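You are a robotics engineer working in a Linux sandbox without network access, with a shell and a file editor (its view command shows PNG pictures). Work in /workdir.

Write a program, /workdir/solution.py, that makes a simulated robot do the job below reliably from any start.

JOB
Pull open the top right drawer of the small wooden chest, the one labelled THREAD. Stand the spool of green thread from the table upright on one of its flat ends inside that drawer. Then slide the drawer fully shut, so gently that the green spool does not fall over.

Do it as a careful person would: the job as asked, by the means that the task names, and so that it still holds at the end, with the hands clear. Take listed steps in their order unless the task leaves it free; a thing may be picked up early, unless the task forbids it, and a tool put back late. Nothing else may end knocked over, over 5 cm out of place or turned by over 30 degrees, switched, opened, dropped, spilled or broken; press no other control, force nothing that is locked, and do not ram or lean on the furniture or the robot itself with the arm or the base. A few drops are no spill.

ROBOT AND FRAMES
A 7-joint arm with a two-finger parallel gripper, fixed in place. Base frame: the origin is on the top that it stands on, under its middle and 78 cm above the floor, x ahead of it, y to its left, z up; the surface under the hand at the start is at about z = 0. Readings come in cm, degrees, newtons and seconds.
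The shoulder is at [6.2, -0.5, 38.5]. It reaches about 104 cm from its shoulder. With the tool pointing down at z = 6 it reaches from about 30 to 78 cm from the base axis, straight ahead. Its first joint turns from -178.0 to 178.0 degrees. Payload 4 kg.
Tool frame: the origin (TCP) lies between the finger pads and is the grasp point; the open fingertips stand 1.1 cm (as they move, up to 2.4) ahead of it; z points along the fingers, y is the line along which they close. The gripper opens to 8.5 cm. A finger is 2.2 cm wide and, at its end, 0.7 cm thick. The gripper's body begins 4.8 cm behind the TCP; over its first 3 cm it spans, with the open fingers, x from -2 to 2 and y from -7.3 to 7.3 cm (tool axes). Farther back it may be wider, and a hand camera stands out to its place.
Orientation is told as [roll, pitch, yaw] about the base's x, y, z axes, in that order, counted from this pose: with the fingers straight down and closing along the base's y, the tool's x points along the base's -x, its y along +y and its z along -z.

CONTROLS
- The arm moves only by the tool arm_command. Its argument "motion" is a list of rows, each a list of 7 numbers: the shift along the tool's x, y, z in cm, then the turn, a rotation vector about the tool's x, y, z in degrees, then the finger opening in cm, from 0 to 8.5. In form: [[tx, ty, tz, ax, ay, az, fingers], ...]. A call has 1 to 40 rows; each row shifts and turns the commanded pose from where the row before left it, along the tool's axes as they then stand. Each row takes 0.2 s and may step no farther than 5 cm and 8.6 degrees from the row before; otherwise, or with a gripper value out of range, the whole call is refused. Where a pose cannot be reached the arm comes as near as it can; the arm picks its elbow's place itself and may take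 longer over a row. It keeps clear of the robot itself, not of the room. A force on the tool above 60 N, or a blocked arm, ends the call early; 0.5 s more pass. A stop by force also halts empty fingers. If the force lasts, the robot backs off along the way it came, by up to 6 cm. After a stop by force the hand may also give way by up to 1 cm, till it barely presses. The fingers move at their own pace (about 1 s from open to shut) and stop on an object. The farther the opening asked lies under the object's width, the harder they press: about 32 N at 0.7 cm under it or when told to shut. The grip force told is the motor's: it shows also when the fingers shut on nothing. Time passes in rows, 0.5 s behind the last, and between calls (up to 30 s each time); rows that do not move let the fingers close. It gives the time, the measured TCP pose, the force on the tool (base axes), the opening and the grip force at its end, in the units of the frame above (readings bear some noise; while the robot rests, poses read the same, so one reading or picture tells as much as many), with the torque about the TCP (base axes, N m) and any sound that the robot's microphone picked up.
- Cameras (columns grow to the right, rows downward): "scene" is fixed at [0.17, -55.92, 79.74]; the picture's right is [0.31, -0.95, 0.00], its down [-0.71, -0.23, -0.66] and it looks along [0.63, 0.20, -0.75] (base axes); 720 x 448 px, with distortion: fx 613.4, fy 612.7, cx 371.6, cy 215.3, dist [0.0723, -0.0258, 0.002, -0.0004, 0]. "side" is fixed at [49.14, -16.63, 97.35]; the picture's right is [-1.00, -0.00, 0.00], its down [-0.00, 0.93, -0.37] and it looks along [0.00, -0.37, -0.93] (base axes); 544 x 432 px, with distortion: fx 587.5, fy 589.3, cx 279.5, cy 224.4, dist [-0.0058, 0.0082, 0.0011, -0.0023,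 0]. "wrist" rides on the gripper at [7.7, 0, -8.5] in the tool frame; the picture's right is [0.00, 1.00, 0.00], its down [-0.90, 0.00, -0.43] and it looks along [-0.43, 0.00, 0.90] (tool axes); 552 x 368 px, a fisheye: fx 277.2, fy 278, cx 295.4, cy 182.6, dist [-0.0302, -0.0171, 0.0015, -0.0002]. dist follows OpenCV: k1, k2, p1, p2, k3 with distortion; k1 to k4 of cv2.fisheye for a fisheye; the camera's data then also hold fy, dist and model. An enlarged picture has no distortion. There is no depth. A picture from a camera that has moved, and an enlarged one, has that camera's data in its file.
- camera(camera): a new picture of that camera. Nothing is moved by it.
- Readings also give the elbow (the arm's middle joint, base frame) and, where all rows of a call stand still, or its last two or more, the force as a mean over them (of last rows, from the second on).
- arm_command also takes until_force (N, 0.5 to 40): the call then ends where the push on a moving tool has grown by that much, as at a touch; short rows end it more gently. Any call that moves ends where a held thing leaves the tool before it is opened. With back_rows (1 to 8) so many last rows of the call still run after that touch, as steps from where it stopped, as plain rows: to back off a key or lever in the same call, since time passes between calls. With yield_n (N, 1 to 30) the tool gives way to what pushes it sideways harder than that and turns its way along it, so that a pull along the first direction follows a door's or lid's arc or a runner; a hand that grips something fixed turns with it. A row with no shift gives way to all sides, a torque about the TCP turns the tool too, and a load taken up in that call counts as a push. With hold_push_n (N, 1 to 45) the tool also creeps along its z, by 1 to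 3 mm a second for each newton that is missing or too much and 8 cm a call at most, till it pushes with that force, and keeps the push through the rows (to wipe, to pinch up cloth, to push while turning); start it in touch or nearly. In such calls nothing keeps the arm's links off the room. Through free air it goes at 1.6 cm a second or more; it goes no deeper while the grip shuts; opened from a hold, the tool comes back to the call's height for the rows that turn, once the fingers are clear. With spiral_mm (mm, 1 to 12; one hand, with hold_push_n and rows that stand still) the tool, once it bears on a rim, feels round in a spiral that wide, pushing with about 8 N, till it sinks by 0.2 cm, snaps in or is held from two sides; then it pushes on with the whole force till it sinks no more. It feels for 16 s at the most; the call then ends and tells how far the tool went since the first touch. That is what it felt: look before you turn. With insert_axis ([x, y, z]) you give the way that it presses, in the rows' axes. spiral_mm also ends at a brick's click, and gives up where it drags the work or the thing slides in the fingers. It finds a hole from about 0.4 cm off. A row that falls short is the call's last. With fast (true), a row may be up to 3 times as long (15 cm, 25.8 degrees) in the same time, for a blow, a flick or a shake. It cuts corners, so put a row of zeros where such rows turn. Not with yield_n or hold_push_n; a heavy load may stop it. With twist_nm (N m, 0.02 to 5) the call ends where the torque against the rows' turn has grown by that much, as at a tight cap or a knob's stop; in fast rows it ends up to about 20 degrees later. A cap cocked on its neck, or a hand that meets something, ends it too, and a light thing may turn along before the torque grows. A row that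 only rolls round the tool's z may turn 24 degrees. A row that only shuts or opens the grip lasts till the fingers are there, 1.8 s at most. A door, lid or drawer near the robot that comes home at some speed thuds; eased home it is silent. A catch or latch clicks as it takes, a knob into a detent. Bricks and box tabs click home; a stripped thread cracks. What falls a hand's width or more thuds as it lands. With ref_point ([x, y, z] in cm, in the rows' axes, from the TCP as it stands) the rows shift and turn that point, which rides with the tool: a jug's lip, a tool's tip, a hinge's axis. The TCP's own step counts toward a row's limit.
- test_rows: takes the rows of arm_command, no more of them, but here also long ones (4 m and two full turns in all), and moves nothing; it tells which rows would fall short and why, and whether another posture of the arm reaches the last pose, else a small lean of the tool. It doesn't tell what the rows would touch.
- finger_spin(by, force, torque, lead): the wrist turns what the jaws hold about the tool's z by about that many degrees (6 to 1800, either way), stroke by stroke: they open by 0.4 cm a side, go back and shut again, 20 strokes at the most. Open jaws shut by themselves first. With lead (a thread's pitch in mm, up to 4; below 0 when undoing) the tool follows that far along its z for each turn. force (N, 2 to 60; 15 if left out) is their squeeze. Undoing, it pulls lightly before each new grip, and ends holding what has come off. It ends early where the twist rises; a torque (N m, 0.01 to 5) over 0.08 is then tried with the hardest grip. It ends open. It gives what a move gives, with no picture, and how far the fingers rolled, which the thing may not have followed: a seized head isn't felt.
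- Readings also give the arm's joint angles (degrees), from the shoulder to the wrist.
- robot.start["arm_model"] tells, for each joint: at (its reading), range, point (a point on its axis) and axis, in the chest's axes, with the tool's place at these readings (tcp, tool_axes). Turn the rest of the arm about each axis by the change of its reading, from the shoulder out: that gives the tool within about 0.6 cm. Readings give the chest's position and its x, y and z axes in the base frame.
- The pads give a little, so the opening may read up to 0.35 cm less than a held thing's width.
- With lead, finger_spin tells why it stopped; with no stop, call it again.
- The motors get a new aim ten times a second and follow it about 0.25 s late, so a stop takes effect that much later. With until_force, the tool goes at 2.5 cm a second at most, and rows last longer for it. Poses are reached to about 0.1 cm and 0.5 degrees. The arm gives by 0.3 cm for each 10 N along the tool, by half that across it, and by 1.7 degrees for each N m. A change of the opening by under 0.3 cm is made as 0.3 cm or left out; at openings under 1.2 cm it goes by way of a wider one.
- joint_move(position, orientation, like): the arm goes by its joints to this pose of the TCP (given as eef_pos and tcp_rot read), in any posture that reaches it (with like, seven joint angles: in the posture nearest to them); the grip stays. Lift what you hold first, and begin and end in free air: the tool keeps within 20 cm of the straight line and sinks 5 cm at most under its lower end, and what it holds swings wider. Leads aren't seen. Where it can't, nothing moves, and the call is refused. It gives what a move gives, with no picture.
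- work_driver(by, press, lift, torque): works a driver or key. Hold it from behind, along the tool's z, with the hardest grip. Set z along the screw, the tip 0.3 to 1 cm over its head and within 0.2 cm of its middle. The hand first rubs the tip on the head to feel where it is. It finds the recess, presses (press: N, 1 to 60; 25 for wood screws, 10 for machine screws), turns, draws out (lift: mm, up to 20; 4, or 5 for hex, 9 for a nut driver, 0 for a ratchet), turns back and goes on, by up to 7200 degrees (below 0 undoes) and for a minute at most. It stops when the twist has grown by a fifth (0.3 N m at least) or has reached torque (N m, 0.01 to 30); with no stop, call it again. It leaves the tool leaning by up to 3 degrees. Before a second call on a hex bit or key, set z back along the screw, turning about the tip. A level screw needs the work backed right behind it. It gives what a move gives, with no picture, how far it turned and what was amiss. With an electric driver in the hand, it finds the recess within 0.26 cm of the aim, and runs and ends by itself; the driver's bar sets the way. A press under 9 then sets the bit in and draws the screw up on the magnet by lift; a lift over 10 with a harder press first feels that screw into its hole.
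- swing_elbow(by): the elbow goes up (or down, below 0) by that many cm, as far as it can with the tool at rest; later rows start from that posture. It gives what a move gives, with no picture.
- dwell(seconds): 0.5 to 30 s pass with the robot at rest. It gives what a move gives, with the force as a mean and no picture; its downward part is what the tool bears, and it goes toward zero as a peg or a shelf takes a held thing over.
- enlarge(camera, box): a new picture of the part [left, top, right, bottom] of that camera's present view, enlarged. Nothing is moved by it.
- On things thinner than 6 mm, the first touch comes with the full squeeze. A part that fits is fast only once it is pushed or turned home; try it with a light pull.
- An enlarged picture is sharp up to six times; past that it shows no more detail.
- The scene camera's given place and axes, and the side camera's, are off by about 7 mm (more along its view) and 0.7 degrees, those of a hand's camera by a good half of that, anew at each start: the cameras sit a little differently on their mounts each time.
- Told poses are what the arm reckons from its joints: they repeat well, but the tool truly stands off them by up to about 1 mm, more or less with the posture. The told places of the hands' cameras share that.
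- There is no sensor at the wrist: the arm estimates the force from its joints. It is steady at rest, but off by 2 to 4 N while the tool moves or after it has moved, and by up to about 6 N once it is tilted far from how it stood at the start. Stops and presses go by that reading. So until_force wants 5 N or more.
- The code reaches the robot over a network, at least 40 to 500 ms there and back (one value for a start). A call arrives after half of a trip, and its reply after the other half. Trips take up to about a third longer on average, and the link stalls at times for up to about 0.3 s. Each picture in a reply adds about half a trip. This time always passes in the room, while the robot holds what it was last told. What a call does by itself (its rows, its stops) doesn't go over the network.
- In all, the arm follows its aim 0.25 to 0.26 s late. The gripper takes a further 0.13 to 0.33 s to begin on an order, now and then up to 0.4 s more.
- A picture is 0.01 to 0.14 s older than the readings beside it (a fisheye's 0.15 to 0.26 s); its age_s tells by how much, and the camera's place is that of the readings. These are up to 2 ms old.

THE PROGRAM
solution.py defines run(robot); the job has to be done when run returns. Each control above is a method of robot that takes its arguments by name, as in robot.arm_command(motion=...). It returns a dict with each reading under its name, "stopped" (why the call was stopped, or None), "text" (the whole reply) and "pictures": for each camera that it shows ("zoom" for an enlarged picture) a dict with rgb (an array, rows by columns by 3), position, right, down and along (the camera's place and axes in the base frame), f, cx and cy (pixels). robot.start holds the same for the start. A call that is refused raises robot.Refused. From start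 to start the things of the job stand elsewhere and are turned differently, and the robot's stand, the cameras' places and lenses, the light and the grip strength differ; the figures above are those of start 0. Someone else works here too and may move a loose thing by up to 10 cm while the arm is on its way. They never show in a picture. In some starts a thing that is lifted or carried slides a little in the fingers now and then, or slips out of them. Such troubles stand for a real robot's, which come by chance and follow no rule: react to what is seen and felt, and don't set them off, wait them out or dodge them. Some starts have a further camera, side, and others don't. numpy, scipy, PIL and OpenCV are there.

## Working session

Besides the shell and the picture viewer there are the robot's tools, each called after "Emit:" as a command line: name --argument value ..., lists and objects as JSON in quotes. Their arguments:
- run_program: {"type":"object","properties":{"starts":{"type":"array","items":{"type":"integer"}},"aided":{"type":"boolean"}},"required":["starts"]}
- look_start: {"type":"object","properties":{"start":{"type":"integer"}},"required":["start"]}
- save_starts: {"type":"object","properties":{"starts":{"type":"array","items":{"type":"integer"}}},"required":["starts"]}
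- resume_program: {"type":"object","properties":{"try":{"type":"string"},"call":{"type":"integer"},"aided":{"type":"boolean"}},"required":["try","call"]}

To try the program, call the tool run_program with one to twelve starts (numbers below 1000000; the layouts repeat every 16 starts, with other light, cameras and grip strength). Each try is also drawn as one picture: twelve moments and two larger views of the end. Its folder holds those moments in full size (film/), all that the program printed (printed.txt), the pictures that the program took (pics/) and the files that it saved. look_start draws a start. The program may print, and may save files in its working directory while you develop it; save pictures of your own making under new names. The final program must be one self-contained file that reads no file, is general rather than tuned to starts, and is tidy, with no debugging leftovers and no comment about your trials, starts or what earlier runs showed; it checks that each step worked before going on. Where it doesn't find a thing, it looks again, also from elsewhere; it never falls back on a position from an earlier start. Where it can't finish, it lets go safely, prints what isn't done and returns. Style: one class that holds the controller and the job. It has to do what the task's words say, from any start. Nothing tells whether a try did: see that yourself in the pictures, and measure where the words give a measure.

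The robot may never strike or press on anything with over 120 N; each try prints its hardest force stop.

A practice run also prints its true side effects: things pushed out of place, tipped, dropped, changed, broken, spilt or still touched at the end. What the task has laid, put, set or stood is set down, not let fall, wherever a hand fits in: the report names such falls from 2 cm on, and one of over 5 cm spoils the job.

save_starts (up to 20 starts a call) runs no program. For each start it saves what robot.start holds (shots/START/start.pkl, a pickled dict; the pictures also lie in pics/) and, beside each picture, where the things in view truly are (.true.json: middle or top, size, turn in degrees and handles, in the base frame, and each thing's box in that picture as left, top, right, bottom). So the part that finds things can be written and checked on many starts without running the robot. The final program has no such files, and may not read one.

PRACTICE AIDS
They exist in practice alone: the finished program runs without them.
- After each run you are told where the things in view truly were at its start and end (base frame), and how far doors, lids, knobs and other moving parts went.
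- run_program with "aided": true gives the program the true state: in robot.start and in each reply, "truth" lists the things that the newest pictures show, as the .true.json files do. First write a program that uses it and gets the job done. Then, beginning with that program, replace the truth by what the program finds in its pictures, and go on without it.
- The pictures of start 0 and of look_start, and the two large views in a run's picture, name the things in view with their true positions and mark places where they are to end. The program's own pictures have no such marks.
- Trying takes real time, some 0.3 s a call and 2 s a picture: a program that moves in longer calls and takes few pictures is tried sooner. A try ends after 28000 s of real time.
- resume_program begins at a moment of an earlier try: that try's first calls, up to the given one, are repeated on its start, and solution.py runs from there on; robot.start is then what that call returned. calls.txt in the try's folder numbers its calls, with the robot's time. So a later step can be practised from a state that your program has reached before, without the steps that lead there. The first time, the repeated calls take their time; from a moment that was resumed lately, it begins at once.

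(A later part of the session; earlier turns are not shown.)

```bash
cd /workdir && cat src/g_plan.py src/h_steps.py src/z_run.py
```

```text
    # -------------------------------------------------------- the planner

    def scene(self, slide, inside=False):
        """What the hand must not touch: boxes, and points on their edges and on loose things."""
        boxes = self.drawer_boxes(slide)
        if inside:
            boxes = np.delete(boxes, 2, axis=0)
        points = [np.linspace(a, b, int(2 * np.abs(a - b).sum()) + 2)
                  for box in self.corners(boxes) for a, b in combinations(box, 2)
                  if (a != b).sum() == 1]
        points += [self.contents + slide * OUT - depth * UP for depth in range(4)]
        points += [self.clutter[self.clutter[:, 2] > depth] - depth * UP for depth in range(12)]
        return np.array([*boxes, BEHIND_CHEST]), np.concatenate(points)

    def lowest(self, axes, opening):
        """The height of the hand's lowest corner over the TCP."""
        return (self.corners(self.hand_boxes(opening)) @ axes[2]).min()

    @staticmethod
    def route(place, way):
        """Waypoints from a working place, first along a way and then up to the free air."""
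        near = place + 6.0 * way
        return np.array([place, near, [near[0], near[1], max(near[2], TRAVEL_HEIGHT)]])

    def room(self, route, axes, opening, scene, needed):
        """The least gap between hand, held spool and scene on a route; stops under needed."""
        boxes, points = scene
        points = points[np.linalg.norm(points - route[0] + 6 * axes[:, 2], axis=1) < 22]
        hand = self.hand_boxes(opening)
        corners = self.corners(hand).reshape(-1, 3) @ axes.T
        least = np.inf
        for place in np.concatenate([np.linspace(*route[:2], 5), np.linspace(*route[1:], 6)[1:]]):
            gaps = [self.gaps(place + corners, boxes), self.gaps((points - place) @ axes, hand)]
            if self.held:
                centre = place + axes @ self.held.centre
                gaps += [np.linalg.norm(points - centre, axis=1) - 1.9,
                         self.gaps(centre[None], boxes) - 1.9]
            least = min(least, np.concatenate(gaps).min())
            if least < needed:
                break
        return least

    def choose(self, options, scene, least=SNUG):
        """The plan whose room outweighs its cost most, or None if none has the least room."""
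        best, top = None, -np.inf
        for cost, place, axes, opening in sorted(options, key=lambda option: option.cost):
            if top + cost > AMPLE:
                break
            cost += sum(np.linalg.norm(plan.route[0] - place) < 3
                        and np.trace(plan.axes.T @ axes) > 2.85 for plan in self.missed)
            for way in (UP, -axes[:, 2]):
                route = self.route(place, way)
                total = cost + 0.6 * max(self.strain(point, axes) for point in route)
                needed = max(least, top + total + 0.02) if total < np.inf else np.inf
                if needed < AMPLE:
                    room = min(self.room(route, axes, opening, scene, needed), AMPLE)
                    if room >= needed:
                        best, top = Plan(route, axes, opening, room), room - total
        return best

    def standing_grasps(self, spool, leans):
        """Ways to take a standing spool near its top, best with the wrist leaning a little."""
        pad = spool.centre + 1.75 * UP
        for turn, lean, opening in product(range(-120, 121, 15), leans, (5.0, 4.3)):
            axes = self.attitude(self.bearing(pad) + turn, lean)
            cost = abs(lean - 20) / 50 + abs(turn + 15) / 400 + (5.0 - opening) / 5
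            yield Option(cost, pad - 0.55 * axes[:, 2], axes, opening)

    def rim_grasps(self, spool):
        """Ways to take a hemmed-in standing spool by its top, with the very fingertips.

        If nothing else fits, the hand also tips sideways; the spool then tips with it.
        """
        pad = spool.centre + 2.0 * UP
        for turn, lean, tip in product(range(-144, 145, 8), range(-32, 73, 8), (0, 20, -20)):
            axes = self.attitude(self.bearing(pad) + turn, lean, tip)
            cost, short, opening = (1.1, 1.5, 4.4) if tip else (0.6, 1.6, 3.9)
            yield Option(cost + abs(lean - 20) / 200, pad - short * axes[:, 2], axes, opening)

    def lying_grasp(self, spool, cost, turn, lean, tip=0, opening=5.0, short=1.5):
        """A grasp on a lying spool, turned from its axis and clear of what it lies on."""
        heading = np.degrees(np.arctan2(spool.axis[1], spool.axis[0])) + turn
        axes = self.attitude(heading, lean, tip)
        place = spool.centre - short * axes[:, 2]
        lowest = place[2] + min(self.lowest(axes, width) for width in (2.6, opening))
        lift = max(self.base(spool) + 0.3 - lowest, 0.0)
        return Option(cost + abs(tip) / 50 + (short - 1.5) / 2 - opening / 10,
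                      place - lift * self.attitude(heading, 0, tip)[:, 2], axes, opening)

    def raising_grasps(self, spool):
        """Grasps on a lying spool that lean so far that a quarter turn stands it hole up."""
        for (cost, turn, lean), opening in product(RAISING_HOLDS, (5.0, 3.9)):
            yield self.lying_grasp(spool, cost, turn, lean, opening=opening)

    def lifting_grasps(self, spool):
        """Grasps on a lying spool, across it or by its ends, to lay it somewhere better."""
        for lean in range(-40, 65, 8):
            cost = 1.5 + abs(lean - 8) / 150
            for turn, tip, (opening, short) in product(
                    (0, 180), (0, 15, -15), ((5.0, 1.5), (3.9, 1.5), (3.6, 2.1))):
                yield self.lying_grasp(spool, cost, turn, lean, tip, opening, short)
            for turn, opening in product((90, -90), (6.3, 5.4)):
                yield self.lying_grasp(spool, cost + 0.3, turn, lean, opening=opening)

    def plan_grasp(self, spool, slide):
        """How to take the spool while the drawer stands so far open, or None."""
        if self.upright(spool):
            options = [*self.standing_grasps(spool, ALL_LEANS), *self.rim_grasps(spool)]
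        else:
            options = [*self.raising_grasps(spool), *self.lifting_grasps(spool)]
        scene = self.scene(slide, self.in_drawer(spool.centre))
        return self.choose(options, scene, GRAZING if self.hemmed_in else SNUG)

    def settings(self, spots, standing):
        """Ways to set the held spool on (cost, spot) pairs, standing or lying."""
        hand = self.pose()[1]
        axis = hand @ self.held.axis
        width = self.state["gripper_width"]
        ends = (UP,) if self.hole_up and abs(axis[2]) < 0.7 else (UP, -UP)
        for goal in ends if standing else (self.unit(axis * [1, 1, 0]),):
            normal = np.cross(axis, goal) + 1e-9
            tilt = self.unit(normal) * np.arccos(np.clip(axis @ goal, -1, 1))
            level = Rotation.from_rotvec(tilt).as_matrix() @ hand
            height = -self.base(Spool(level @ self.held.centre, goal))
            if level[2, 2] > -0.4 or height + self.lowest(level, width) < 0.05:
                continue
            for (cost, spot), turn in product(spots, range(-120, 121, 15)):
                spin = self.bearing(spot) + turn - self.heading(level)
                axes = Rotation.from_euler("z", spin, degrees=True).as_matrix() @ level
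                place = spot - (axes @ self.held.centre) * [1, 1, 0] + height * UP
                yield Option(cost + abs(turn + 15) / 400, place, axes, width + 1.4)

    def effort(self, setting, scene):
        """How hard it would be to raise the spool from where a setting lays it, give or take."""
        centre = setting.place + setting.axes @ self.held.centre
        axis = setting.axes @ self.held.axis
        total = 0.0
        for error in Rotation.from_euler("z", [[-12], [12]], degrees=True).as_matrix():
            plan = self.choose(self.raising_grasps(Spool(centre, error @ axis)), scene)
            total += AMPLE - plan.room + self.strain(plan.route[0], plan.axes) / 2 if plan else 3.0
        return total

    def plan_in_drawer(self):
        """How to stand the held spool in the open drawer, or None."""
        spots = [(0.06 * np.hypot(x, y - 4.8), np.array([x, self.slide - y, DRAWER_FLOOR]))
                 for x, y in product((0.0, -1.2, 1.2, -2.4, 2.4), (3.2, 4.0, 4.8, 5.6, 6.8))]
        return self.choose(self.settings(spots, True), self.scene(self.slide, True), 0.5)

    def plan_on_table(self):
        """How to set the held spool on bare table, clear of the open drawer, or None."""
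        scene = self.scene(DRAWER_OPEN)
        spots = []
        for spot in self.bare:
            distance = np.linalg.norm(spot - SEARCH_SPOTS[0])
            space = np.linalg.norm((scene[1] - spot)[:, :2], axis=1).min()
            if distance < 22 and self.gaps(spot[None] + 8 * UP, scene[0])[0] > 3:
                spots.append((distance / 12 + 0.3 * max(7.0 - space, 0.0), spot))
        spots = sorted(spots, key=lambda spot: spot[0])[:16]
        plan = self.choose(self.settings(spots, True), scene)
        if plan is None and abs(self.pose()[1][2] @ self.held.axis) < 0.7:
            plan = self.choose([setting._replace(cost=setting.cost + self.effort(setting, scene))
                                for setting in self.settings(spots[::5], False)], scene)
        return plan

    # --------------------------------------------------------- the drawer

    def is_open(self):
        return self.slide > DRAWER_OPEN - 1.0

    def knob_plan(self):
        """How to take the knob, from above its front and clear of loose things."""
        options = []
        for lean in (45, 35, 55, 25):
            axes = self.attitude(90, lean)
            place = KNOB + self.slide * OUT - 1.85 * axes[:, 2]
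            route = self.route(place, -axes[:, 2])
            pushed, pulled = (place + (end - self.slide) * OUT for end in (0, DRAWER_OPEN))
            if self.reachable(pushed, axes) and self.reachable(pulled, axes):
                hand = self.hand_boxes(4.5)
                room = self.gaps((self.clutter - pulled) @ axes, hand).min(initial=FAIR)
                options.append(Plan(route, axes, 4.5, room))
        if not options:
            raise Failure("the drawer's knob is out of reach")
        return max(options, key=lambda plan: plan.room)

    def push_home(self, shut):
        """Ease the gripped knob in, slowly at the end, till the drawer meets its stop."""
        if self.pose()[0][1] > shut[1] + 1.0:
            self.move(shut + 0.8 * OUT, step=0.4, yield_n=8, until_force=35)
        for force in (10, 20, 35):
            here = self.pose()[0]
            self.move([here[0], shut[1] - 0.7, here[2]], step=0.15, until_force=force)
            if self.pose()[0][1] < shut[1] + 0.3:
                break

    def slide_drawer(self, goal):
        """Take the knob, slide the drawer open or shut, let go and check by the label."""
        for _ in range(4):
            plan = self.knob_plan()
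            self.grip(plan.opening)
            expected = self.slide
            if (self.travel(plan.route[2], plan.axes) and self.move(plan.route[1], plan.axes, 1.5)
                    and self.move(plan.route[0], plan.axes, 0.7, until_force=15)
                    and abs(self.grip(0.0, yield_n=5) - KNOB_WIDTH) < 0.4):
                start = self.pose()[0]
                if goal > self.slide:
                    self.move(start + (goal - self.slide) * OUT, step=0.6, yield_n=8)
                else:
                    self.push_home(start - self.slide * OUT)
                expected = float(np.clip(self.slide + self.pose()[0][1] - start[1], 0, DRAWER_OPEN))
            self.grip(plan.opening)
            self.move(self.pose()[0] - 6.0 * plan.axes[:, 2], plan.axes, 1.0)
            seen = self.measure_slide(self.look(), expected)
            if not seen and self.travel(self.pose()[0] + [0.0, 8.0, 5.0], plan.axes):
                seen = self.measure_slide(self.look(), expected)
            if seen and (self.is_open() if goal else self.slide < 0.25):
                return
        raise Failure("the drawer does not " + ("open" if goal else "shut"))

    # ------------------------------------------------- handling the spool

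    def rise(self, plan):
        """Leave a working place along a plan's route."""
        for point in plan.route[1:]:
            for _ in range(2):
                if self.pose()[0][2] < point[2] - 0.6:
                    self.move(point, plan.axes, 1.2)

    def still_held(self):
        """Whether the spool is in the hand; a picture tells where it has slid to."""
        if not LEAST_GRIP < self.grip(0.0) < 5.0:
            self.held = None
            return False
        place, axes = self.pose()
        spool = Spool(place + axes @ self.held.centre, axes @ self.held.axis)
        crop = self.crop(self.look(), spool.centre, masked=False)
        shifts = (spool.axis, *crop.axes[:2])
        plain, moved = self.fit_spool([crop], spool, shifts, step=0.4)
        better, turned = self.fit_spool([crop], moved, shifts, (axes[:, 1],), step=0.4)
        tilted = better > plain + 0.35 and turned.axis @ spool.axis < np.cos(np.radians(7))
        seen = turned if tilted else moved
        if self.likeness(crop, seen)[0] > 0.35:
            self.held = Spool((seen.centre - place) @ axes * [1, 0, 1], seen.axis @ axes)
        return True

    def pick(self, spool, plan):
        """Take the spool and lift it, looking on the way whether it is still there."""
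        self.grip(plan.opening)
        seen = spool if self.travel(plan.route[2], plan.axes) else None
        for point, step in ((plan.route[1], 1.5), (plan.route[0], 0.3), (None, 0.0)):
            seen = seen and self.track_spool(seen)
            if seen and step and not self.move(point + seen.centre - spool.centre, plan.axes,
                                               step, until_force=12):
                seen = None
        if seen:
            place, axes = self.pose()
            axis = seen.axis @ axes
            by_ends = abs(axis[1]) > 0.7
            half, kept = (SPOOL_HALF, [0, 1, 0]) if by_ends else (THREAD_RADIUS, [1, 0, 1])
            if abs(self.grip(0.0) - 2 * half) < 0.6:
                self.held = Spool((seen.centre - place) @ axes * [1, 0, 1], self.unit(axis * kept))
                self.taken = plan._replace(route=plan.route + place - plan.route[0])
            else:
                self.grip(plan.opening)
        self.rise(plan)
        if self.held and self.still_held():
            return True
        self.missed.append(plan)
        return False

    def touch_down(self, plan):
        """Lower the held spool till it bears on what is under it."""
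        place = plan.route[0]
        way = self.unit(plan.route[1] - place)
        if self.move(plan.route[1], plan.axes, 1.0, until_force=10):
            self.move(place + 1.8 * way, plan.axes, 0.5, until_force=10)
        for _ in range(4):
            height = self.pose()[0][2]
            if self.state["gripper_width"] < LEAST_GRIP:
                break
            self.move(place - 0.9 * UP, plan.axes, 0.15, until_force=6)
            if self.pose()[0][2] < place[2] + 0.3 or height - self.pose()[0][2] < 0.3:
                break

    def put_down(self, planner):
        """Carry the spool to a planned place and set it down; returns where, if it got there."""
        plan = planner()
        for _ in range(3):
            if plan is None:
                return None
            before = self.held
            arrived = self.travel(plan.route[2], plan.axes)
            if not self.still_held():
                return None
            if (arrived and np.linalg.norm(self.held.centre - before.centre) < 0.5
                    and self.held.axis @ before.axis > 0.99):
                return self.release(plan)
            if not arrived:
                self.missed.append(plan)
            plan = planner()
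        return None

    def release(self, plan):
        """Set the spool down from over a plan's place and let go; returns where it is."""
        self.touch_down(plan)
        place, axes = self.pose()
        centre = place + axes @ self.held.centre if self.grip(0.0) > LEAST_GRIP else None
        self.held = None
        if centre is not None:
            self.grip(plan.opening)
        self.rise(plan)
        return centre

    def put_back(self):
        """Set the spool down, if it is still held, where it was taken from."""
        if self.held:
            self.travel(self.taken.route[2], self.taken.axes)
            self.release(self.taken)

    # ------------------------------------------------------------ the job

    def store_spool(self, views):
        """Open the drawer and stand the spool in it.

        A spool that lies, or that the open drawer would hem in, is first stood on
        bare table. Each round begins with a new look at where the spool is.
        """
        stored = None
        for attempt in range(14):
            self.hole_up = attempt < 8
            spool = self.find_spool(views)
            views = None
            if (stored is not None and self.is_open() and self.upright(spool)
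                    and np.linalg.norm(spool.centre - stored) < 1.5):
                return
            plan = self.plan_grasp(spool, self.slide)
            if self.slide > 1.0 and not self.in_drawer(spool.centre):
                shut = self.plan_grasp(spool, 0.0)
                if not plan or (shut and plan.room < min(0.8, shut.room - 0.1)):
                    self.slide_drawer(0.0)
                    continue
            if plan and self.upright(spool) and not self.is_open():
                grasps = self.standing_grasps(spool, DRAWER_LEANS)
                opened = self.choose(grasps, self.scene(DRAWER_OPEN))
                if opened and opened.room > min(FAIR, plan.room - 0.1):
                    self.slide_drawer(DRAWER_OPEN)
                    self.map_drawer(self.look_into_drawer(), None)
                    plan = opened
            stored = None
            if plan is None:
                self.hemmed_in = True
            elif self.pick(spool, plan):
                self.hemmed_in = False
                if self.is_open():
                    stored = self.put_down(self.plan_in_drawer)
                if self.held:
                    self.put_down(self.plan_on_table)
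                self.put_back()
        raise Failure("the green spool could not be stood in the drawer")

    def clear_away(self):
        """Let go of whatever is held and leave the hand in the free air."""
        self.put_back()
        if self.opening == 0.0:
            self.grip(min(self.state["gripper_width"] + 2.0, 8.5))
        place = self.pose()[0]
        self.move([place[0], place[1], max(place[2], TRAVEL_HEIGHT + 3)], step=1.5)

    def run(self):
        """Do the job, or as much of it as can be done."""
        steps = ["opening the drawer", "standing the green spool in it", "shutting the drawer"]
        stored = False
        try:
            views = self.find_chest()
            self.measure_slide(views[0], 0.0)
            self.store_spool(views)
            stored = True
            self.slide_drawer(0.0)
            print("The green spool stands in the THREAD drawer, and the drawer is shut.")
        except (Failure, self.robot.Refused) as error:
            done = 2 if stored else int(self.is_open())
            print(f"Not done: {', '.join(steps[done:])} ({error}).")
        self.clear_away()


def run(robot):
    SpoolJob(robot).run()
```

```bash
cd /workdir && cat src/c_cam.py src/d_chest.py src/e_room.py
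```

```text
    # -------------------------------------------------------- the cameras

    def make_view(self, name, picture):
        """A picture with its camera's data, balanced so that white is grey."""
        rgb = picture["rgb"].astype(np.float32)
        logs = np.log(rgb + 8.0)
        tint = logs - logs[..., 1:2]
        pale = ((rgb.min(2) > 90) & (rgb.max(2) < 250)
                & (np.abs(tint[..., 0] - tint[..., 2]) < 0.24))
        if name == "wrist" and self.cast is not None:
            rgb *= np.exp(-self.cast)
        elif pale.sum() > 300:
            rgb *= np.exp(-np.median(tint[pale], axis=0))
        return SimpleNamespace(
            name=name, rgb=rgb, data=picture, state=self.state,
            place=np.array(picture["position"], float),
            axes=np.array([picture["right"], picture["down"], picture["along"]], float))

    def look(self, name="wrist"):
        return self.make_view(name, self.robot.camera(camera=name)["pictures"][name])

    def eye(self, view):
        """The camera's place and its axes (rows), with the mount's error taken out."""
        place, axes = view.place, view.axes
        if view.name == "wrist":
            place = place + self.mount[:3] @ axes
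            axes = Rotation.from_rotvec(self.mount[3:], degrees=True).as_matrix() @ axes
        return (place - self.origin) @ self.axes, axes @ self.axes

    def project(self, view, points):
        """Pixels of points; those that the lens does not see land off the picture."""
        place, axes = self.eye(view)
        x, y, z = np.moveaxis((points - place) @ axes.T, -1, 0)
        data = view.data
        k = np.append(data.get("dist", []), np.zeros(5))
        if data.get("model") == "fisheye":
            side = np.hypot(x, y) + 1e-9
            angle = np.arctan2(side, z)
            gain = angle * np.polyval([k[3], k[2], k[1], k[0], 1.0], angle ** 2) / side
            u, v, seen = x * gain, y * gain, angle < 1.05
        else:
            x, y = x / np.maximum(z, 1e-3), y / np.maximum(z, 1e-3)
            r2 = x * x + y * y
            gain = np.polyval([k[4], k[1], k[0], 1.0], np.minimum(r2, 2.0))
            u = x * gain + 2 * k[2] * x * y + k[3] * (r2 + 2 * x * x)
            v = y * gain + 2 * k[3] * x * y + k[2] * (r2 + 2 * y * y)
            seen = r2 < 1.5
        pixels = np.stack([data["f"] * u + data["cx"],
                           data.get("fy", data["f"]) * v + data["cy"]], -1)
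        return np.where(seen[..., None], pixels, UNSEEN)

    def rays(self, view, pixels):
        """Unit directions through pixels."""
        data = view.data
        matrix = np.array([[data["f"], 0, data["cx"]],
                           [0, data.get("fy", data["f"]), data["cy"]], [0, 0, 1.0]])
        lens = cv2.fisheye if data.get("model") == "fisheye" else cv2
        flat = lens.undistortPoints(np.array(pixels, float).reshape(-1, 1, 2), matrix,
                                    np.array(data.get("dist", np.zeros(4)), float))
        ways = np.insert(flat.reshape(-1, 2), 2, 1.0, axis=1) @ self.eye(view)[1]
        return ways / np.linalg.norm(ways, axis=1, keepdims=True)

    def at_height(self, view, pixels, height):
        """Where the rays through pixels meet a level plane."""
        place, ways = self.eye(view)[0], self.rays(view, pixels)
        return place + ways * ((height - place[2]) / np.minimum(ways[:, 2], -1e-3))[:, None]

    def sample(self, view, image, grid):
        """An image's values at a grid of points, zero where it does not show them."""
        pixels = self.project(view, grid).astype(np.float32)
        return cv2.remap(image, pixels, None, cv2.INTER_LINEAR)

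    @staticmethod
    def grid(centre, across, down, us, vs):
        return (np.asarray(centre, float) + us[None, :, None] * np.asarray(across)
                + vs[:, None, None] * np.asarray(down))

    @staticmethod
    def ramp(values, low, high):
        return np.clip((values - low) / (high - low), 0.0, 1.0).astype(np.float32)

    def view_pose(self, target, heading, elevation, distance):
        """A reachable pose that shows a target in the free part of the hand's picture."""
        options = sorted(product((0, 15, -15, 30, -30, 50, -50), (0, 10, -8, 20), (0, -5, 6)),
                         key=lambda o: abs(o[0]) + 1.5 * abs(o[1]) + 2 * abs(o[2]))
        for turn, rise, farther in options:
            back = -self.attitude(heading + turn, 90 - elevation - rise)[:, 2]
            axes = self.attitude(heading + turn, 102 - elevation - rise)
            place = target + (distance + farther) * back - axes @ HAND_CAMERA
            if place[2] > TRAVEL_HEIGHT - 2 and self.reachable(place, axes):
                return place, axes
        return None

    def survey(self, target, stations=STATIONS):
        """Pictures of a place from several sides; rolling the hand adds further angles."""
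        self.opening = 8.5
        views = []
        for heading, elevation, distance, rolls in stations:
            pose = self.view_pose(target, heading, elevation, distance)
            for roll in rolls if pose else ():
                turn = Rotation.from_euler("z", roll, degrees=True).as_matrix()
                self.travel(pose[0], pose[1] @ turn)
                views.append(self.look())
        return views

    # ---------------------------------------------------------- the chest

    def set_frame(self, x, y, angle):
        self.origin = np.array([x, y, 0.0])
        self.axes = Rotation.from_euler("z", angle, degrees=True).as_matrix()

    def chest_guesses(self, views):
        """Rough frames of the chest, best first, from its outline and its colour."""
        self.set_frame(0.0, 0.0, 0.0)
        line = np.arange(-120.0, 120.1, 1.25)
        angles = np.arange(0.0, 180.0, 4.0)
        half = (CHEST_HIGH - CHEST_LOW)[:2] / 2
        x, y = np.meshgrid(*[np.arange(-20, 21) * 1.25] * 2)
        kernels = []
        for angle in np.radians(angles):
            gap = np.maximum(np.abs(x * np.cos(angle) + y * np.sin(angle)) - half[0],
                             np.abs(y * np.cos(angle) - x * np.sin(angle)) - half[1])
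            inside = self.ramp(gap, 0.6, -0.6)
            ring = self.ramp(gap, 4.6, 3.4) - inside
            kernels.append(inside / inside.sum() - ring / ring.sum())
        total = np.zeros((len(angles), len(line), len(line)), np.float32)
        for view in views:
            red, green, blue = np.moveaxis(np.log(cv2.blur(view.rgb, (3, 3)) + 4.0), -1, 0)
            hue = (red - green) / np.maximum(red - blue, 0.1)
            warmth = np.where((hue > 0.25) & (hue < 0.56), red - blue, 0.0).astype(np.float32)
            warmth = cv2.morphologyEx(warmth, cv2.MORPH_CLOSE, np.ones((9, 9)))
            layers = np.array([
                self.sample(view, np.dstack([warmth, np.ones_like(warmth)]),
                            self.grid(z * UP, ALONG, OUT, line, line))
                for z in (1.0, 5.0, 9.0, 13.0)])
            shown = layers[..., 1] > 0.99
            column = np.where(shown, layers[..., 0], 9.0).min(0)
            scores = []
            for level in (0.38, 0.48, 0.58):
                vote = (self.ramp(column, level - 0.05, level + 0.05) - 0.5) * shown.mean(0)
                scores.append([cv2.filter2D(vote.astype(np.float32), -1, k) for k in kernels])
            total += np.maximum(np.max(scores, axis=0), 0.0) ** 2
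        guesses = []
        while len(guesses) < 3 and total.max() > 0.15:
            turn, row, col = np.unravel_index(total.argmax(), total.shape)
            middle, angle = np.array([line[col], line[row], 0.0]), angles[turn]
            total[:, np.hypot(line[None] - middle[0], line[:, None] - middle[1]) < 14] = 0
            self.set_frame(0.0, 0.0, angle)
            if middle @ self.axes[:, 1] > 0:
                angle += 180.0
                self.set_frame(0.0, 0.0, angle)
            corner = middle - self.axes @ (CHEST_LOW + CHEST_HIGH) / 2
            guesses.append((corner[0], corner[1], angle))
        return guesses

    def label_map(self, view, centre, reach):
        """How well a pale label fits at offsets from a point of a drawer's front."""
        scale = 10
        size = (int(LABEL_SIZE[0] * scale) | 1, int(LABEL_SIZE[1] * scale) | 1)
        wide = (size[0] + scale, size[1] + scale)
        pad = (wide[0] // 2, wide[1] // 2)
        us, vs = (np.arange(-int(reach * scale) - p, int(reach * scale) + p + 1) / scale
                  for p in pad)
        patch = self.sample(view, view.rgb, self.grid(centre, ALONG, UP, us, vs))
        shown = patch.max(2) > 0
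        if shown.mean() < 0.5:
            return np.zeros((len(vs) - 2 * pad[1], len(us) - 2 * pad[0]), np.float32)
        red, blue = patch[..., 0] + 1.0, patch[..., 2]
        wood = np.percentile((blue / red)[shown], 30)
        pale = np.clip((blue - wood * red) / np.median(red[shown]), 0.0, 0.35) / 0.35
        pale = np.where(shown, pale, 1.0).astype(np.float32)
        inner, outer = (cv2.boxFilter(pale, -1, s, normalize=False) for s in (size, wide))
        fit = inner / np.prod(size) - (outer - inner) / (np.prod(wide) - np.prod(size))
        return cv2.GaussianBlur(fit, (0, 0), 1.0)[pad[1]:-pad[1], pad[0]:-pad[0]]

    @staticmethod
    def peak(scores):
        """The offset of a label map's top from its middle, and the top's height."""
        row, col = np.unravel_index(scores.argmax(), scores.shape)
        if not (0 < row < len(scores) - 1 and 0 < col < scores.shape[1] - 1):
            return np.zeros(3), 0.0
        across, up = (0.5 * (a - c) / min(a - 2 * b + c, -1e-9)
                      for a, b, c in (scores[row, col - 1:col + 2], scores[row - 1:row + 2, col]))
        middle = len(scores) // 2
        return np.array([col + across - middle, 0.0, row + up - middle]) / 10, scores[row, col]

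    def find_labels(self, view, reach, shift=0.0):
        """The labels that a view shows near their places, as (point, pixel) pairs."""
        found = []
        for label in LABELS:
            offset, quality = self.peak(self.label_map(view, label + shift, reach))
            if quality > 0.35:
                found.append((label, self.project(view, label + shift + offset)))
        return found

    def lock_on(self, view, guess):
        """Turn a rough frame into a good one by the pattern of the six labels."""
        options = []
        for turn in (0, -3, 3, -6, 6, -9, 9, -12, 12):
            self.set_frame(guess[0], guess[1], guess[2] + turn)
            maps = sum(cv2.GaussianBlur(self.label_map(view, label, 5.5), (0, 0), 3)
                       for label in LABELS)
            shift, quality = self.peak(maps)
            options.append((quality, turn, shift))
        _, turn, shift = max(options, key=lambda option: option[0])
        self.set_frame(guess[0], guess[1], guess[2] + turn)
        return self.fit_chest([view], 2.0, shift) and len(self.find_labels(view, 1.0)) >= 5

    def fit_chest(self, views, reach, shift=0.0):
        """Fit the chest's frame and the hand camera's mount to the labels seen."""
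        seen = [(view, *map(np.array, zip(*found))) for view in views
                if (found := self.find_labels(view, reach, shift))]
        if not any(len(points) >= 4 for _, points, _ in seen):
            return False

        def misfit(values):
            self.set_frame(*values[:3])
            self.mount = values[3:]
            return np.concatenate(
                [(self.project(view, points) - pixels).ravel() / 0.5
                 for view, points, pixels in seen] + [self.mount / 0.3])

        angle = np.degrees(np.arctan2(self.axes[1, 0], self.axes[0, 0]))
        best = least_squares(misfit, [*self.origin[:2], angle, *self.mount], loss="soft_l1")
        return np.percentile(np.abs(misfit(best.x)[:-6]), 70) < 3.0

    def balance_on_labels(self, view):
        """Fix the hand camera's colour balance by the cream paper of the labels."""
        us, vs = np.linspace(-2.2, 2.2, 45), np.linspace(-0.4, 0.4, 9)
        faces = np.concatenate([self.grid(label, ALONG, UP, us, vs)
                                for label, _ in self.find_labels(view, 1.0)])
        logs = np.log(self.sample(view, view.data["rgb"], faces).reshape(-1, 3) + 8.0)
        paper = logs[logs[:, 2] >= np.percentile(logs[:, 2], 60)]
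        self.cast = np.median(paper - paper[:, 1:2], axis=0) - LABEL_TINT

    def find_chest(self):
        """Set the chest's frame; returns the pictures of the table in front of it."""
        views = [self.make_view(*item) for item in self.robot.start["pictures"].items()]
        start = np.degrees(np.arctan2(self.state["eef_pos"][1], self.state["eef_pos"][0]))
        for swing in (0, -45, 45, 90, -90, None):
            for guess in self.chest_guesses(views):
                self.set_frame(*guess)
                pose = self.view_pose(np.array([4.0, 2.0, 7.0]), 92, 45, 38)
                if pose is None or not self.travel(*pose):
                    continue
                views.append(self.look())
                if self.lock_on(views[-1], guess):
                    self.balance_on_labels(views[-1])
                    survey = [self.make_view("wrist", views[-1].data)]
                    survey += self.survey(SEARCH_SPOTS[0])
                    if self.fit_chest(survey, 1.5) and self.fit_chest(survey, 0.8):
                        return survey
                self.mount = np.zeros(6)
            if swing is not None:
                self.set_frame(0.0, 0.0, np.clip(start + swing, -150, 150))
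                self.travel(np.array([52.0, 0.0, 38.0]), self.attitude(180, 35))
                views += [self.look(), self.look("scene")]
        raise Failure("the chest was not found")

    def measure_slide(self, view, expected):
        """Set how far the drawer stands open, by its label; tells whether that was seen."""
        for guess in [expected, *sorted(range(11), key=lambda slide: abs(slide - expected))]:
            label = LABELS[0] + guess * OUT
            offset, quality = self.peak(self.label_map(view, label, 1.2))
            if quality > 0.35 and abs(offset[0]) < 0.6:
                pixel = self.project(view, label + offset)
                self.slide = max(self.at_height(view, pixel, LABEL_HEIGHT)[0, 1], 0.0)
                return True
        self.slide = expected
        return False

    # ------------------------------------------------- room for the hand

    @staticmethod
    def fingertip(opening):
        """How far the fingertips stand ahead of the TCP."""
        return np.sqrt(5.7 ** 2 - (opening / 2 - 0.5) ** 2) - 3.2

    def hand_boxes(self, opening):
        """The hand as boxes [low corner, high corner] in the tool's frame."""
        tip, side = self.fingertip(opening), opening / 2
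        finger = np.array([
            [[-1.1, side, tip - 3.8], [1.1, side + 0.85, tip]],
            [[-1.4, side, tip - 6.0], [1.4, side + 1.6, tip - 3.2]],
            [[-1.0, side, tip - 6.4], [1.0, side + 3.2, tip - 4.1]],
            [[-2.0, 0.3 + side / 3, -7.5], [2.0, side + 1.2, tip - 4.8]],
            [[-1.0, side, -9.5], [1.0, 6.2 + side / 4, tip - 6.0]]])
        body = np.array([
            [[-2.0, -3.8, -8.0], [2.0, 3.8, -4.8]],
            [[-3.8, -3.8, -32.0], [3.8, 3.8, -6.8]],
            [[-5.5, -1.9, -11.3], [-3.0, 1.9, -7.2]],
            [[3.8, -1.8, -11.8], [10.0, 1.8, -7.0]],
            [[3.8, -4.7, -16.0], [8.2, 4.7, -12.2]]])
        return np.concatenate([finger, np.sort(finger * [1, -1, 1], axis=1), body])

    @staticmethod
    def corners(boxes):
        picks = np.array(list(product((0, 1), repeat=3)))
        return np.asarray(boxes)[:, picks, np.arange(3)]

    def drawer_boxes(self, slide):
        """The chest, its knobs and the walls of the THREAD drawer, as boxes."""
        knob = np.array([[-0.9, -KNOB[1], -0.9], [0.9, 0.55, 0.9]]) + KNOB
        drawer = np.array([
            [[-6.0, -0.6, 7.2], [6.0, 0.0, 13.1]],
            [[-5.7, -14.0, 7.2], [5.7, 0.0, DRAWER_FLOOR]],
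            [[-5.7, -14.0, 7.2], [-DRAWER_INNER, 0.0, 12.6]],
            [[DRAWER_INNER, -14.0, 7.2], [5.7, 0.0, 12.6]], knob]) + slide * OUT
        others = [knob + label - LABELS[0] for label in LABELS[1:]]
        return np.array([[CHEST_LOW, CHEST_HIGH], *drawer, *others])

    @staticmethod
    def gaps(points, boxes):
        """Each point's distance from the nearest box."""
        beyond = np.maximum(boxes[:, None, 0] - points, points - boxes[:, None, 1])
        return np.linalg.norm(np.maximum(beyond, 0.0), axis=2).min(0)

    @staticmethod
    def first_hit(place, ways, boxes):
        """How far rays go before they meet one of the boxes."""
        far = np.full(len(ways), np.inf)
        for box in boxes:
            spans = (box[:, None] - place) / np.where(np.abs(ways) < 1e-9, 1e-9, ways)
            enter, leave = spans.min(0).max(1), spans.max(0).min(1)
            far = np.where((enter < leave) & (enter > 0), np.minimum(far, enter), far)
        return far

    def open_pixels(self, view, spool=None):
        """A mask of the pixels that show neither the fingers nor the given spool."""
        mask = np.ones(view.rgb.shape[:2], np.uint8)
        solids = [] if spool is None else [self.rims(spool, SPOOL_RADIUS + 0.25, -2.4, 2.4)]
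        if view.name == "wrist":
            place, axes = self.pose(view.state)
            for box in self.corners(self.hand_boxes(view.state["gripper_width"])[:11]):
                edges = np.linspace(box[:, None], box[None], 5).reshape(-1, 3)
                solids.append(place + edges @ axes.T)
            rows, cols = np.indices(mask.shape)
            off_centre = np.hypot(cols - view.data["cx"], rows - view.data["cy"])
            mask[off_centre > 0.98 * view.data["f"]] = 0
        for solid in solids:
            pixels = self.project(view, solid)
            pixels = pixels[pixels[:, 0] != UNSEEN]
            if len(pixels) > 2:
                cv2.fillConvexPoly(mask, cv2.convexHull(np.int32(pixels.round())), 0)
        return mask

    def colour_images(self, views, table, spool):
        """Each view as brightness, two tints and a mask, matched to the first view."""
        images = []
        for view in views:
            red, green, blue = cv2.split(np.log(cv2.GaussianBlur(view.rgb, (0, 0), 1.0) + 25.0))
            mask = cv2.erode(self.open_pixels(view, spool), np.ones((5, 5)))
            images.append(np.dstack([0.12 * (red + green + blue), red - green, green - blue, mask]))
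        flats = [self.sample(view, image, table) for view, image in zip(views, images)]
        for image, flat in zip(images[1:], flats[1:]):
            both = (flat[..., 3] > 0.99) & (flats[0][..., 3] > 0.99)
            if both.any():
                image[..., :3] += np.median((flats[0] - flat)[both], axis=0)[:3]
        return images

    @staticmethod
    def unlike(first, second):
        """The colour gap between two such images; -1 where one of them is masked."""
        gap = np.linalg.norm(first[..., :3] - second[..., :3], axis=-1)
        return np.where((first[..., 3] > 0.99) & (second[..., 3] > 0.99), gap, -1.0)

    def odd_pixels(self, view, image, views, images):
        """Where a view shows something else than the others do on the table and the chest."""
        rows, cols = np.indices(image.shape[:2])[:, ::2, ::2]
        place, ways = self.eye(view)[0], self.rays(view, np.dstack([cols, rows]))
        solid = self.first_hit(place, ways, self.drawer_boxes(self.slide))
        gaps = []
        for height in (0.0, 0.65):
            far = np.minimum(solid, (height - place[2]) / np.minimum(ways[:, 2], -0.02))
            spots = (place + ways * far[:, None]).reshape(*rows.shape, 3)
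            gaps.append(np.sort([self.unlike(image[::2, ::2], self.sample(*other, spots))
                                 for other in zip(views, images)], axis=0)[-2])
        return cv2.resize(np.min(gaps, axis=0).astype(np.float32), image.shape[1::-1])

    def wood_colour(self, views, table, spool):
        """The colour of the table top, as the first view shows it."""
        images = self.colour_images(views, table, spool)
        flats = np.array([self.sample(*pair, table) for pair in zip(views, images)])
        tint = flats[..., 1] + flats[..., 2]
        warm = (flats[..., 3] > 0.99) & (tint > 0.15) & (tint < 0.45) & (table[..., 1] > 2)
        return np.median(flats[warm], axis=0) if warm.any() else np.zeros(4)

    def skyline(self, views, table, spool, wood):
        """How high things stand over each spot of the table.

        A point counts as filled if nearly all views see the same colour at it, and
        that colour is neither the spool's nor that of what lies behind it. Points
        well above the spool may hide it, so for them it is not masked out. Nothing
        floats: over a point through which the table is seen, only wood is believed.
        """
        tops = np.zeros(table.shape[:2])
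        hollow = np.zeros(table.shape[:2], bool)
        levels = np.arange(0.0, 12.1, 0.5)
        for heights, masked in ((levels[levels < 7], spool), (levels[levels >= 7], None)):
            images = self.colour_images(views, table, masked)
            odd = [self.odd_pixels(*pair, views, images) for pair in zip(views, images)]
            for view, image, gaps in zip(views, images, odd):
                own = (self.greenness(view.rgb) > 0.6) | (np.abs(image[..., 1:3]).max(2) < 0.15)
                gaps[own & (self.open_pixels(view, spool) == 0)] = 0.0
            for z in heights:
                plane = table + z * UP
                layers = np.array([self.sample(*pair, plane) for pair in zip(views, images)])
                strange = np.array([self.sample(*pair, plane) > 0.055 for pair in zip(views, odd)])
                agree = np.max([((np.abs(self.unlike(layers, layer)) < 0.085) & strange).sum(0)
                                for layer in layers], axis=0)
                most = np.maximum(3, 0.75 * (layers[..., 3] > 0.99).sum(0))
                warm = (layers[..., 1] + layers[..., 2] > wood[1] + wood[2]).sum(0) >= most
                solid = np.uint8((agree >= most) & (warm | ~hollow) & (z > 1.0))
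                tops[cv2.morphologyEx(solid, cv2.MORPH_OPEN, np.ones((2, 2))) > 0] = z
                hollow |= ((np.abs(self.unlike(layers, wood)) < 0.18) & ~strange).sum(0) >= most
        return tops

    def bare_spots(self, views, table, spool, wood):
        """Spots in front of the chest with plain table wood all round them."""
        images = self.colour_images(views, table, spool)
        flats = np.array([self.sample(*pair, table) for pair in zip(views, images)])
        votes = (np.abs(self.unlike(flats, wood)) < 0.14).sum(0)
        bare = np.uint8(votes >= np.maximum(2, 0.5 * (flats[..., 3] > 0.99).sum(0)))
        bare = cv2.erode(bare, cv2.getStructuringElement(cv2.MORPH_ELLIPSE, (13, 13)),
                         borderValue=0)
        return table[::4, ::4][(bare > 0)[::4, ::4] & (table[::4, ::4, 1] > 4)]

    def map_table(self, views, spool):
        """Note the tops of the things around spool and drawer, and the bare spots there."""
        line = np.arange(-24.0, 24.1, 0.4)
        table = self.grid((spool.centre * [1, 1, 0] + 16 * OUT) / 2, ALONG, OUT, line, line)
        wood = self.wood_colour(views, table, spool)
        heights = self.skyline(views, table, spool, wood)
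        tops = (table + heights[..., None] * UP)[heights > 0]
        boxes = self.drawer_boxes(self.slide)
        tops = tops[np.linalg.norm((tops - spool.centre)[:, :2], axis=1) > SPOOL_RADIUS + 0.8]
        tops = tops[self.gaps(tops, boxes[:1]) > 2.3]
        tops = tops[self.gaps(tops, boxes) > 1.3]
        if self.slide > 1.0:
            # The open drawer blurs the map around it, so the earlier map holds there.
            drawer = boxes[1:6] * [[1, 1, 0], [1, 1, 2]]
            tops = np.concatenate([tops[self.gaps(tops, drawer) > 4.5],
                                   self.clutter[self.gaps(self.clutter, drawer) <= 4.5]])
        self.clutter = tops
        self.bare = self.bare_spots(views, table, spool, wood)

    def map_drawer(self, view, spool):
        """Note the other things in the drawer: all that is not of its floor's colour."""
        floor = self.grid(DRAWER_FLOOR * UP, ALONG, OUT, np.arange(-4.8, 4.81, 0.3),
                          np.arange(-1.5, self.slide - 1.0, 0.3))
        flat = self.sample(view, self.colour_images([view], floor, spool)[0], floor)
        shown = flat[..., 3] > 0.99
        if shown.any():
            tint = flat[..., 1:3] - np.median(flat[shown], axis=0)[1:3]
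            odd = np.uint8(shown & (np.linalg.norm(tint, axis=2) > 0.17))
            odd = cv2.morphologyEx(odd, cv2.MORPH_OPEN, np.ones((3, 3)))
            self.contents = floor[odd > 0] + 2 * SPOOL_HALF * UP - self.slide * OUT
```

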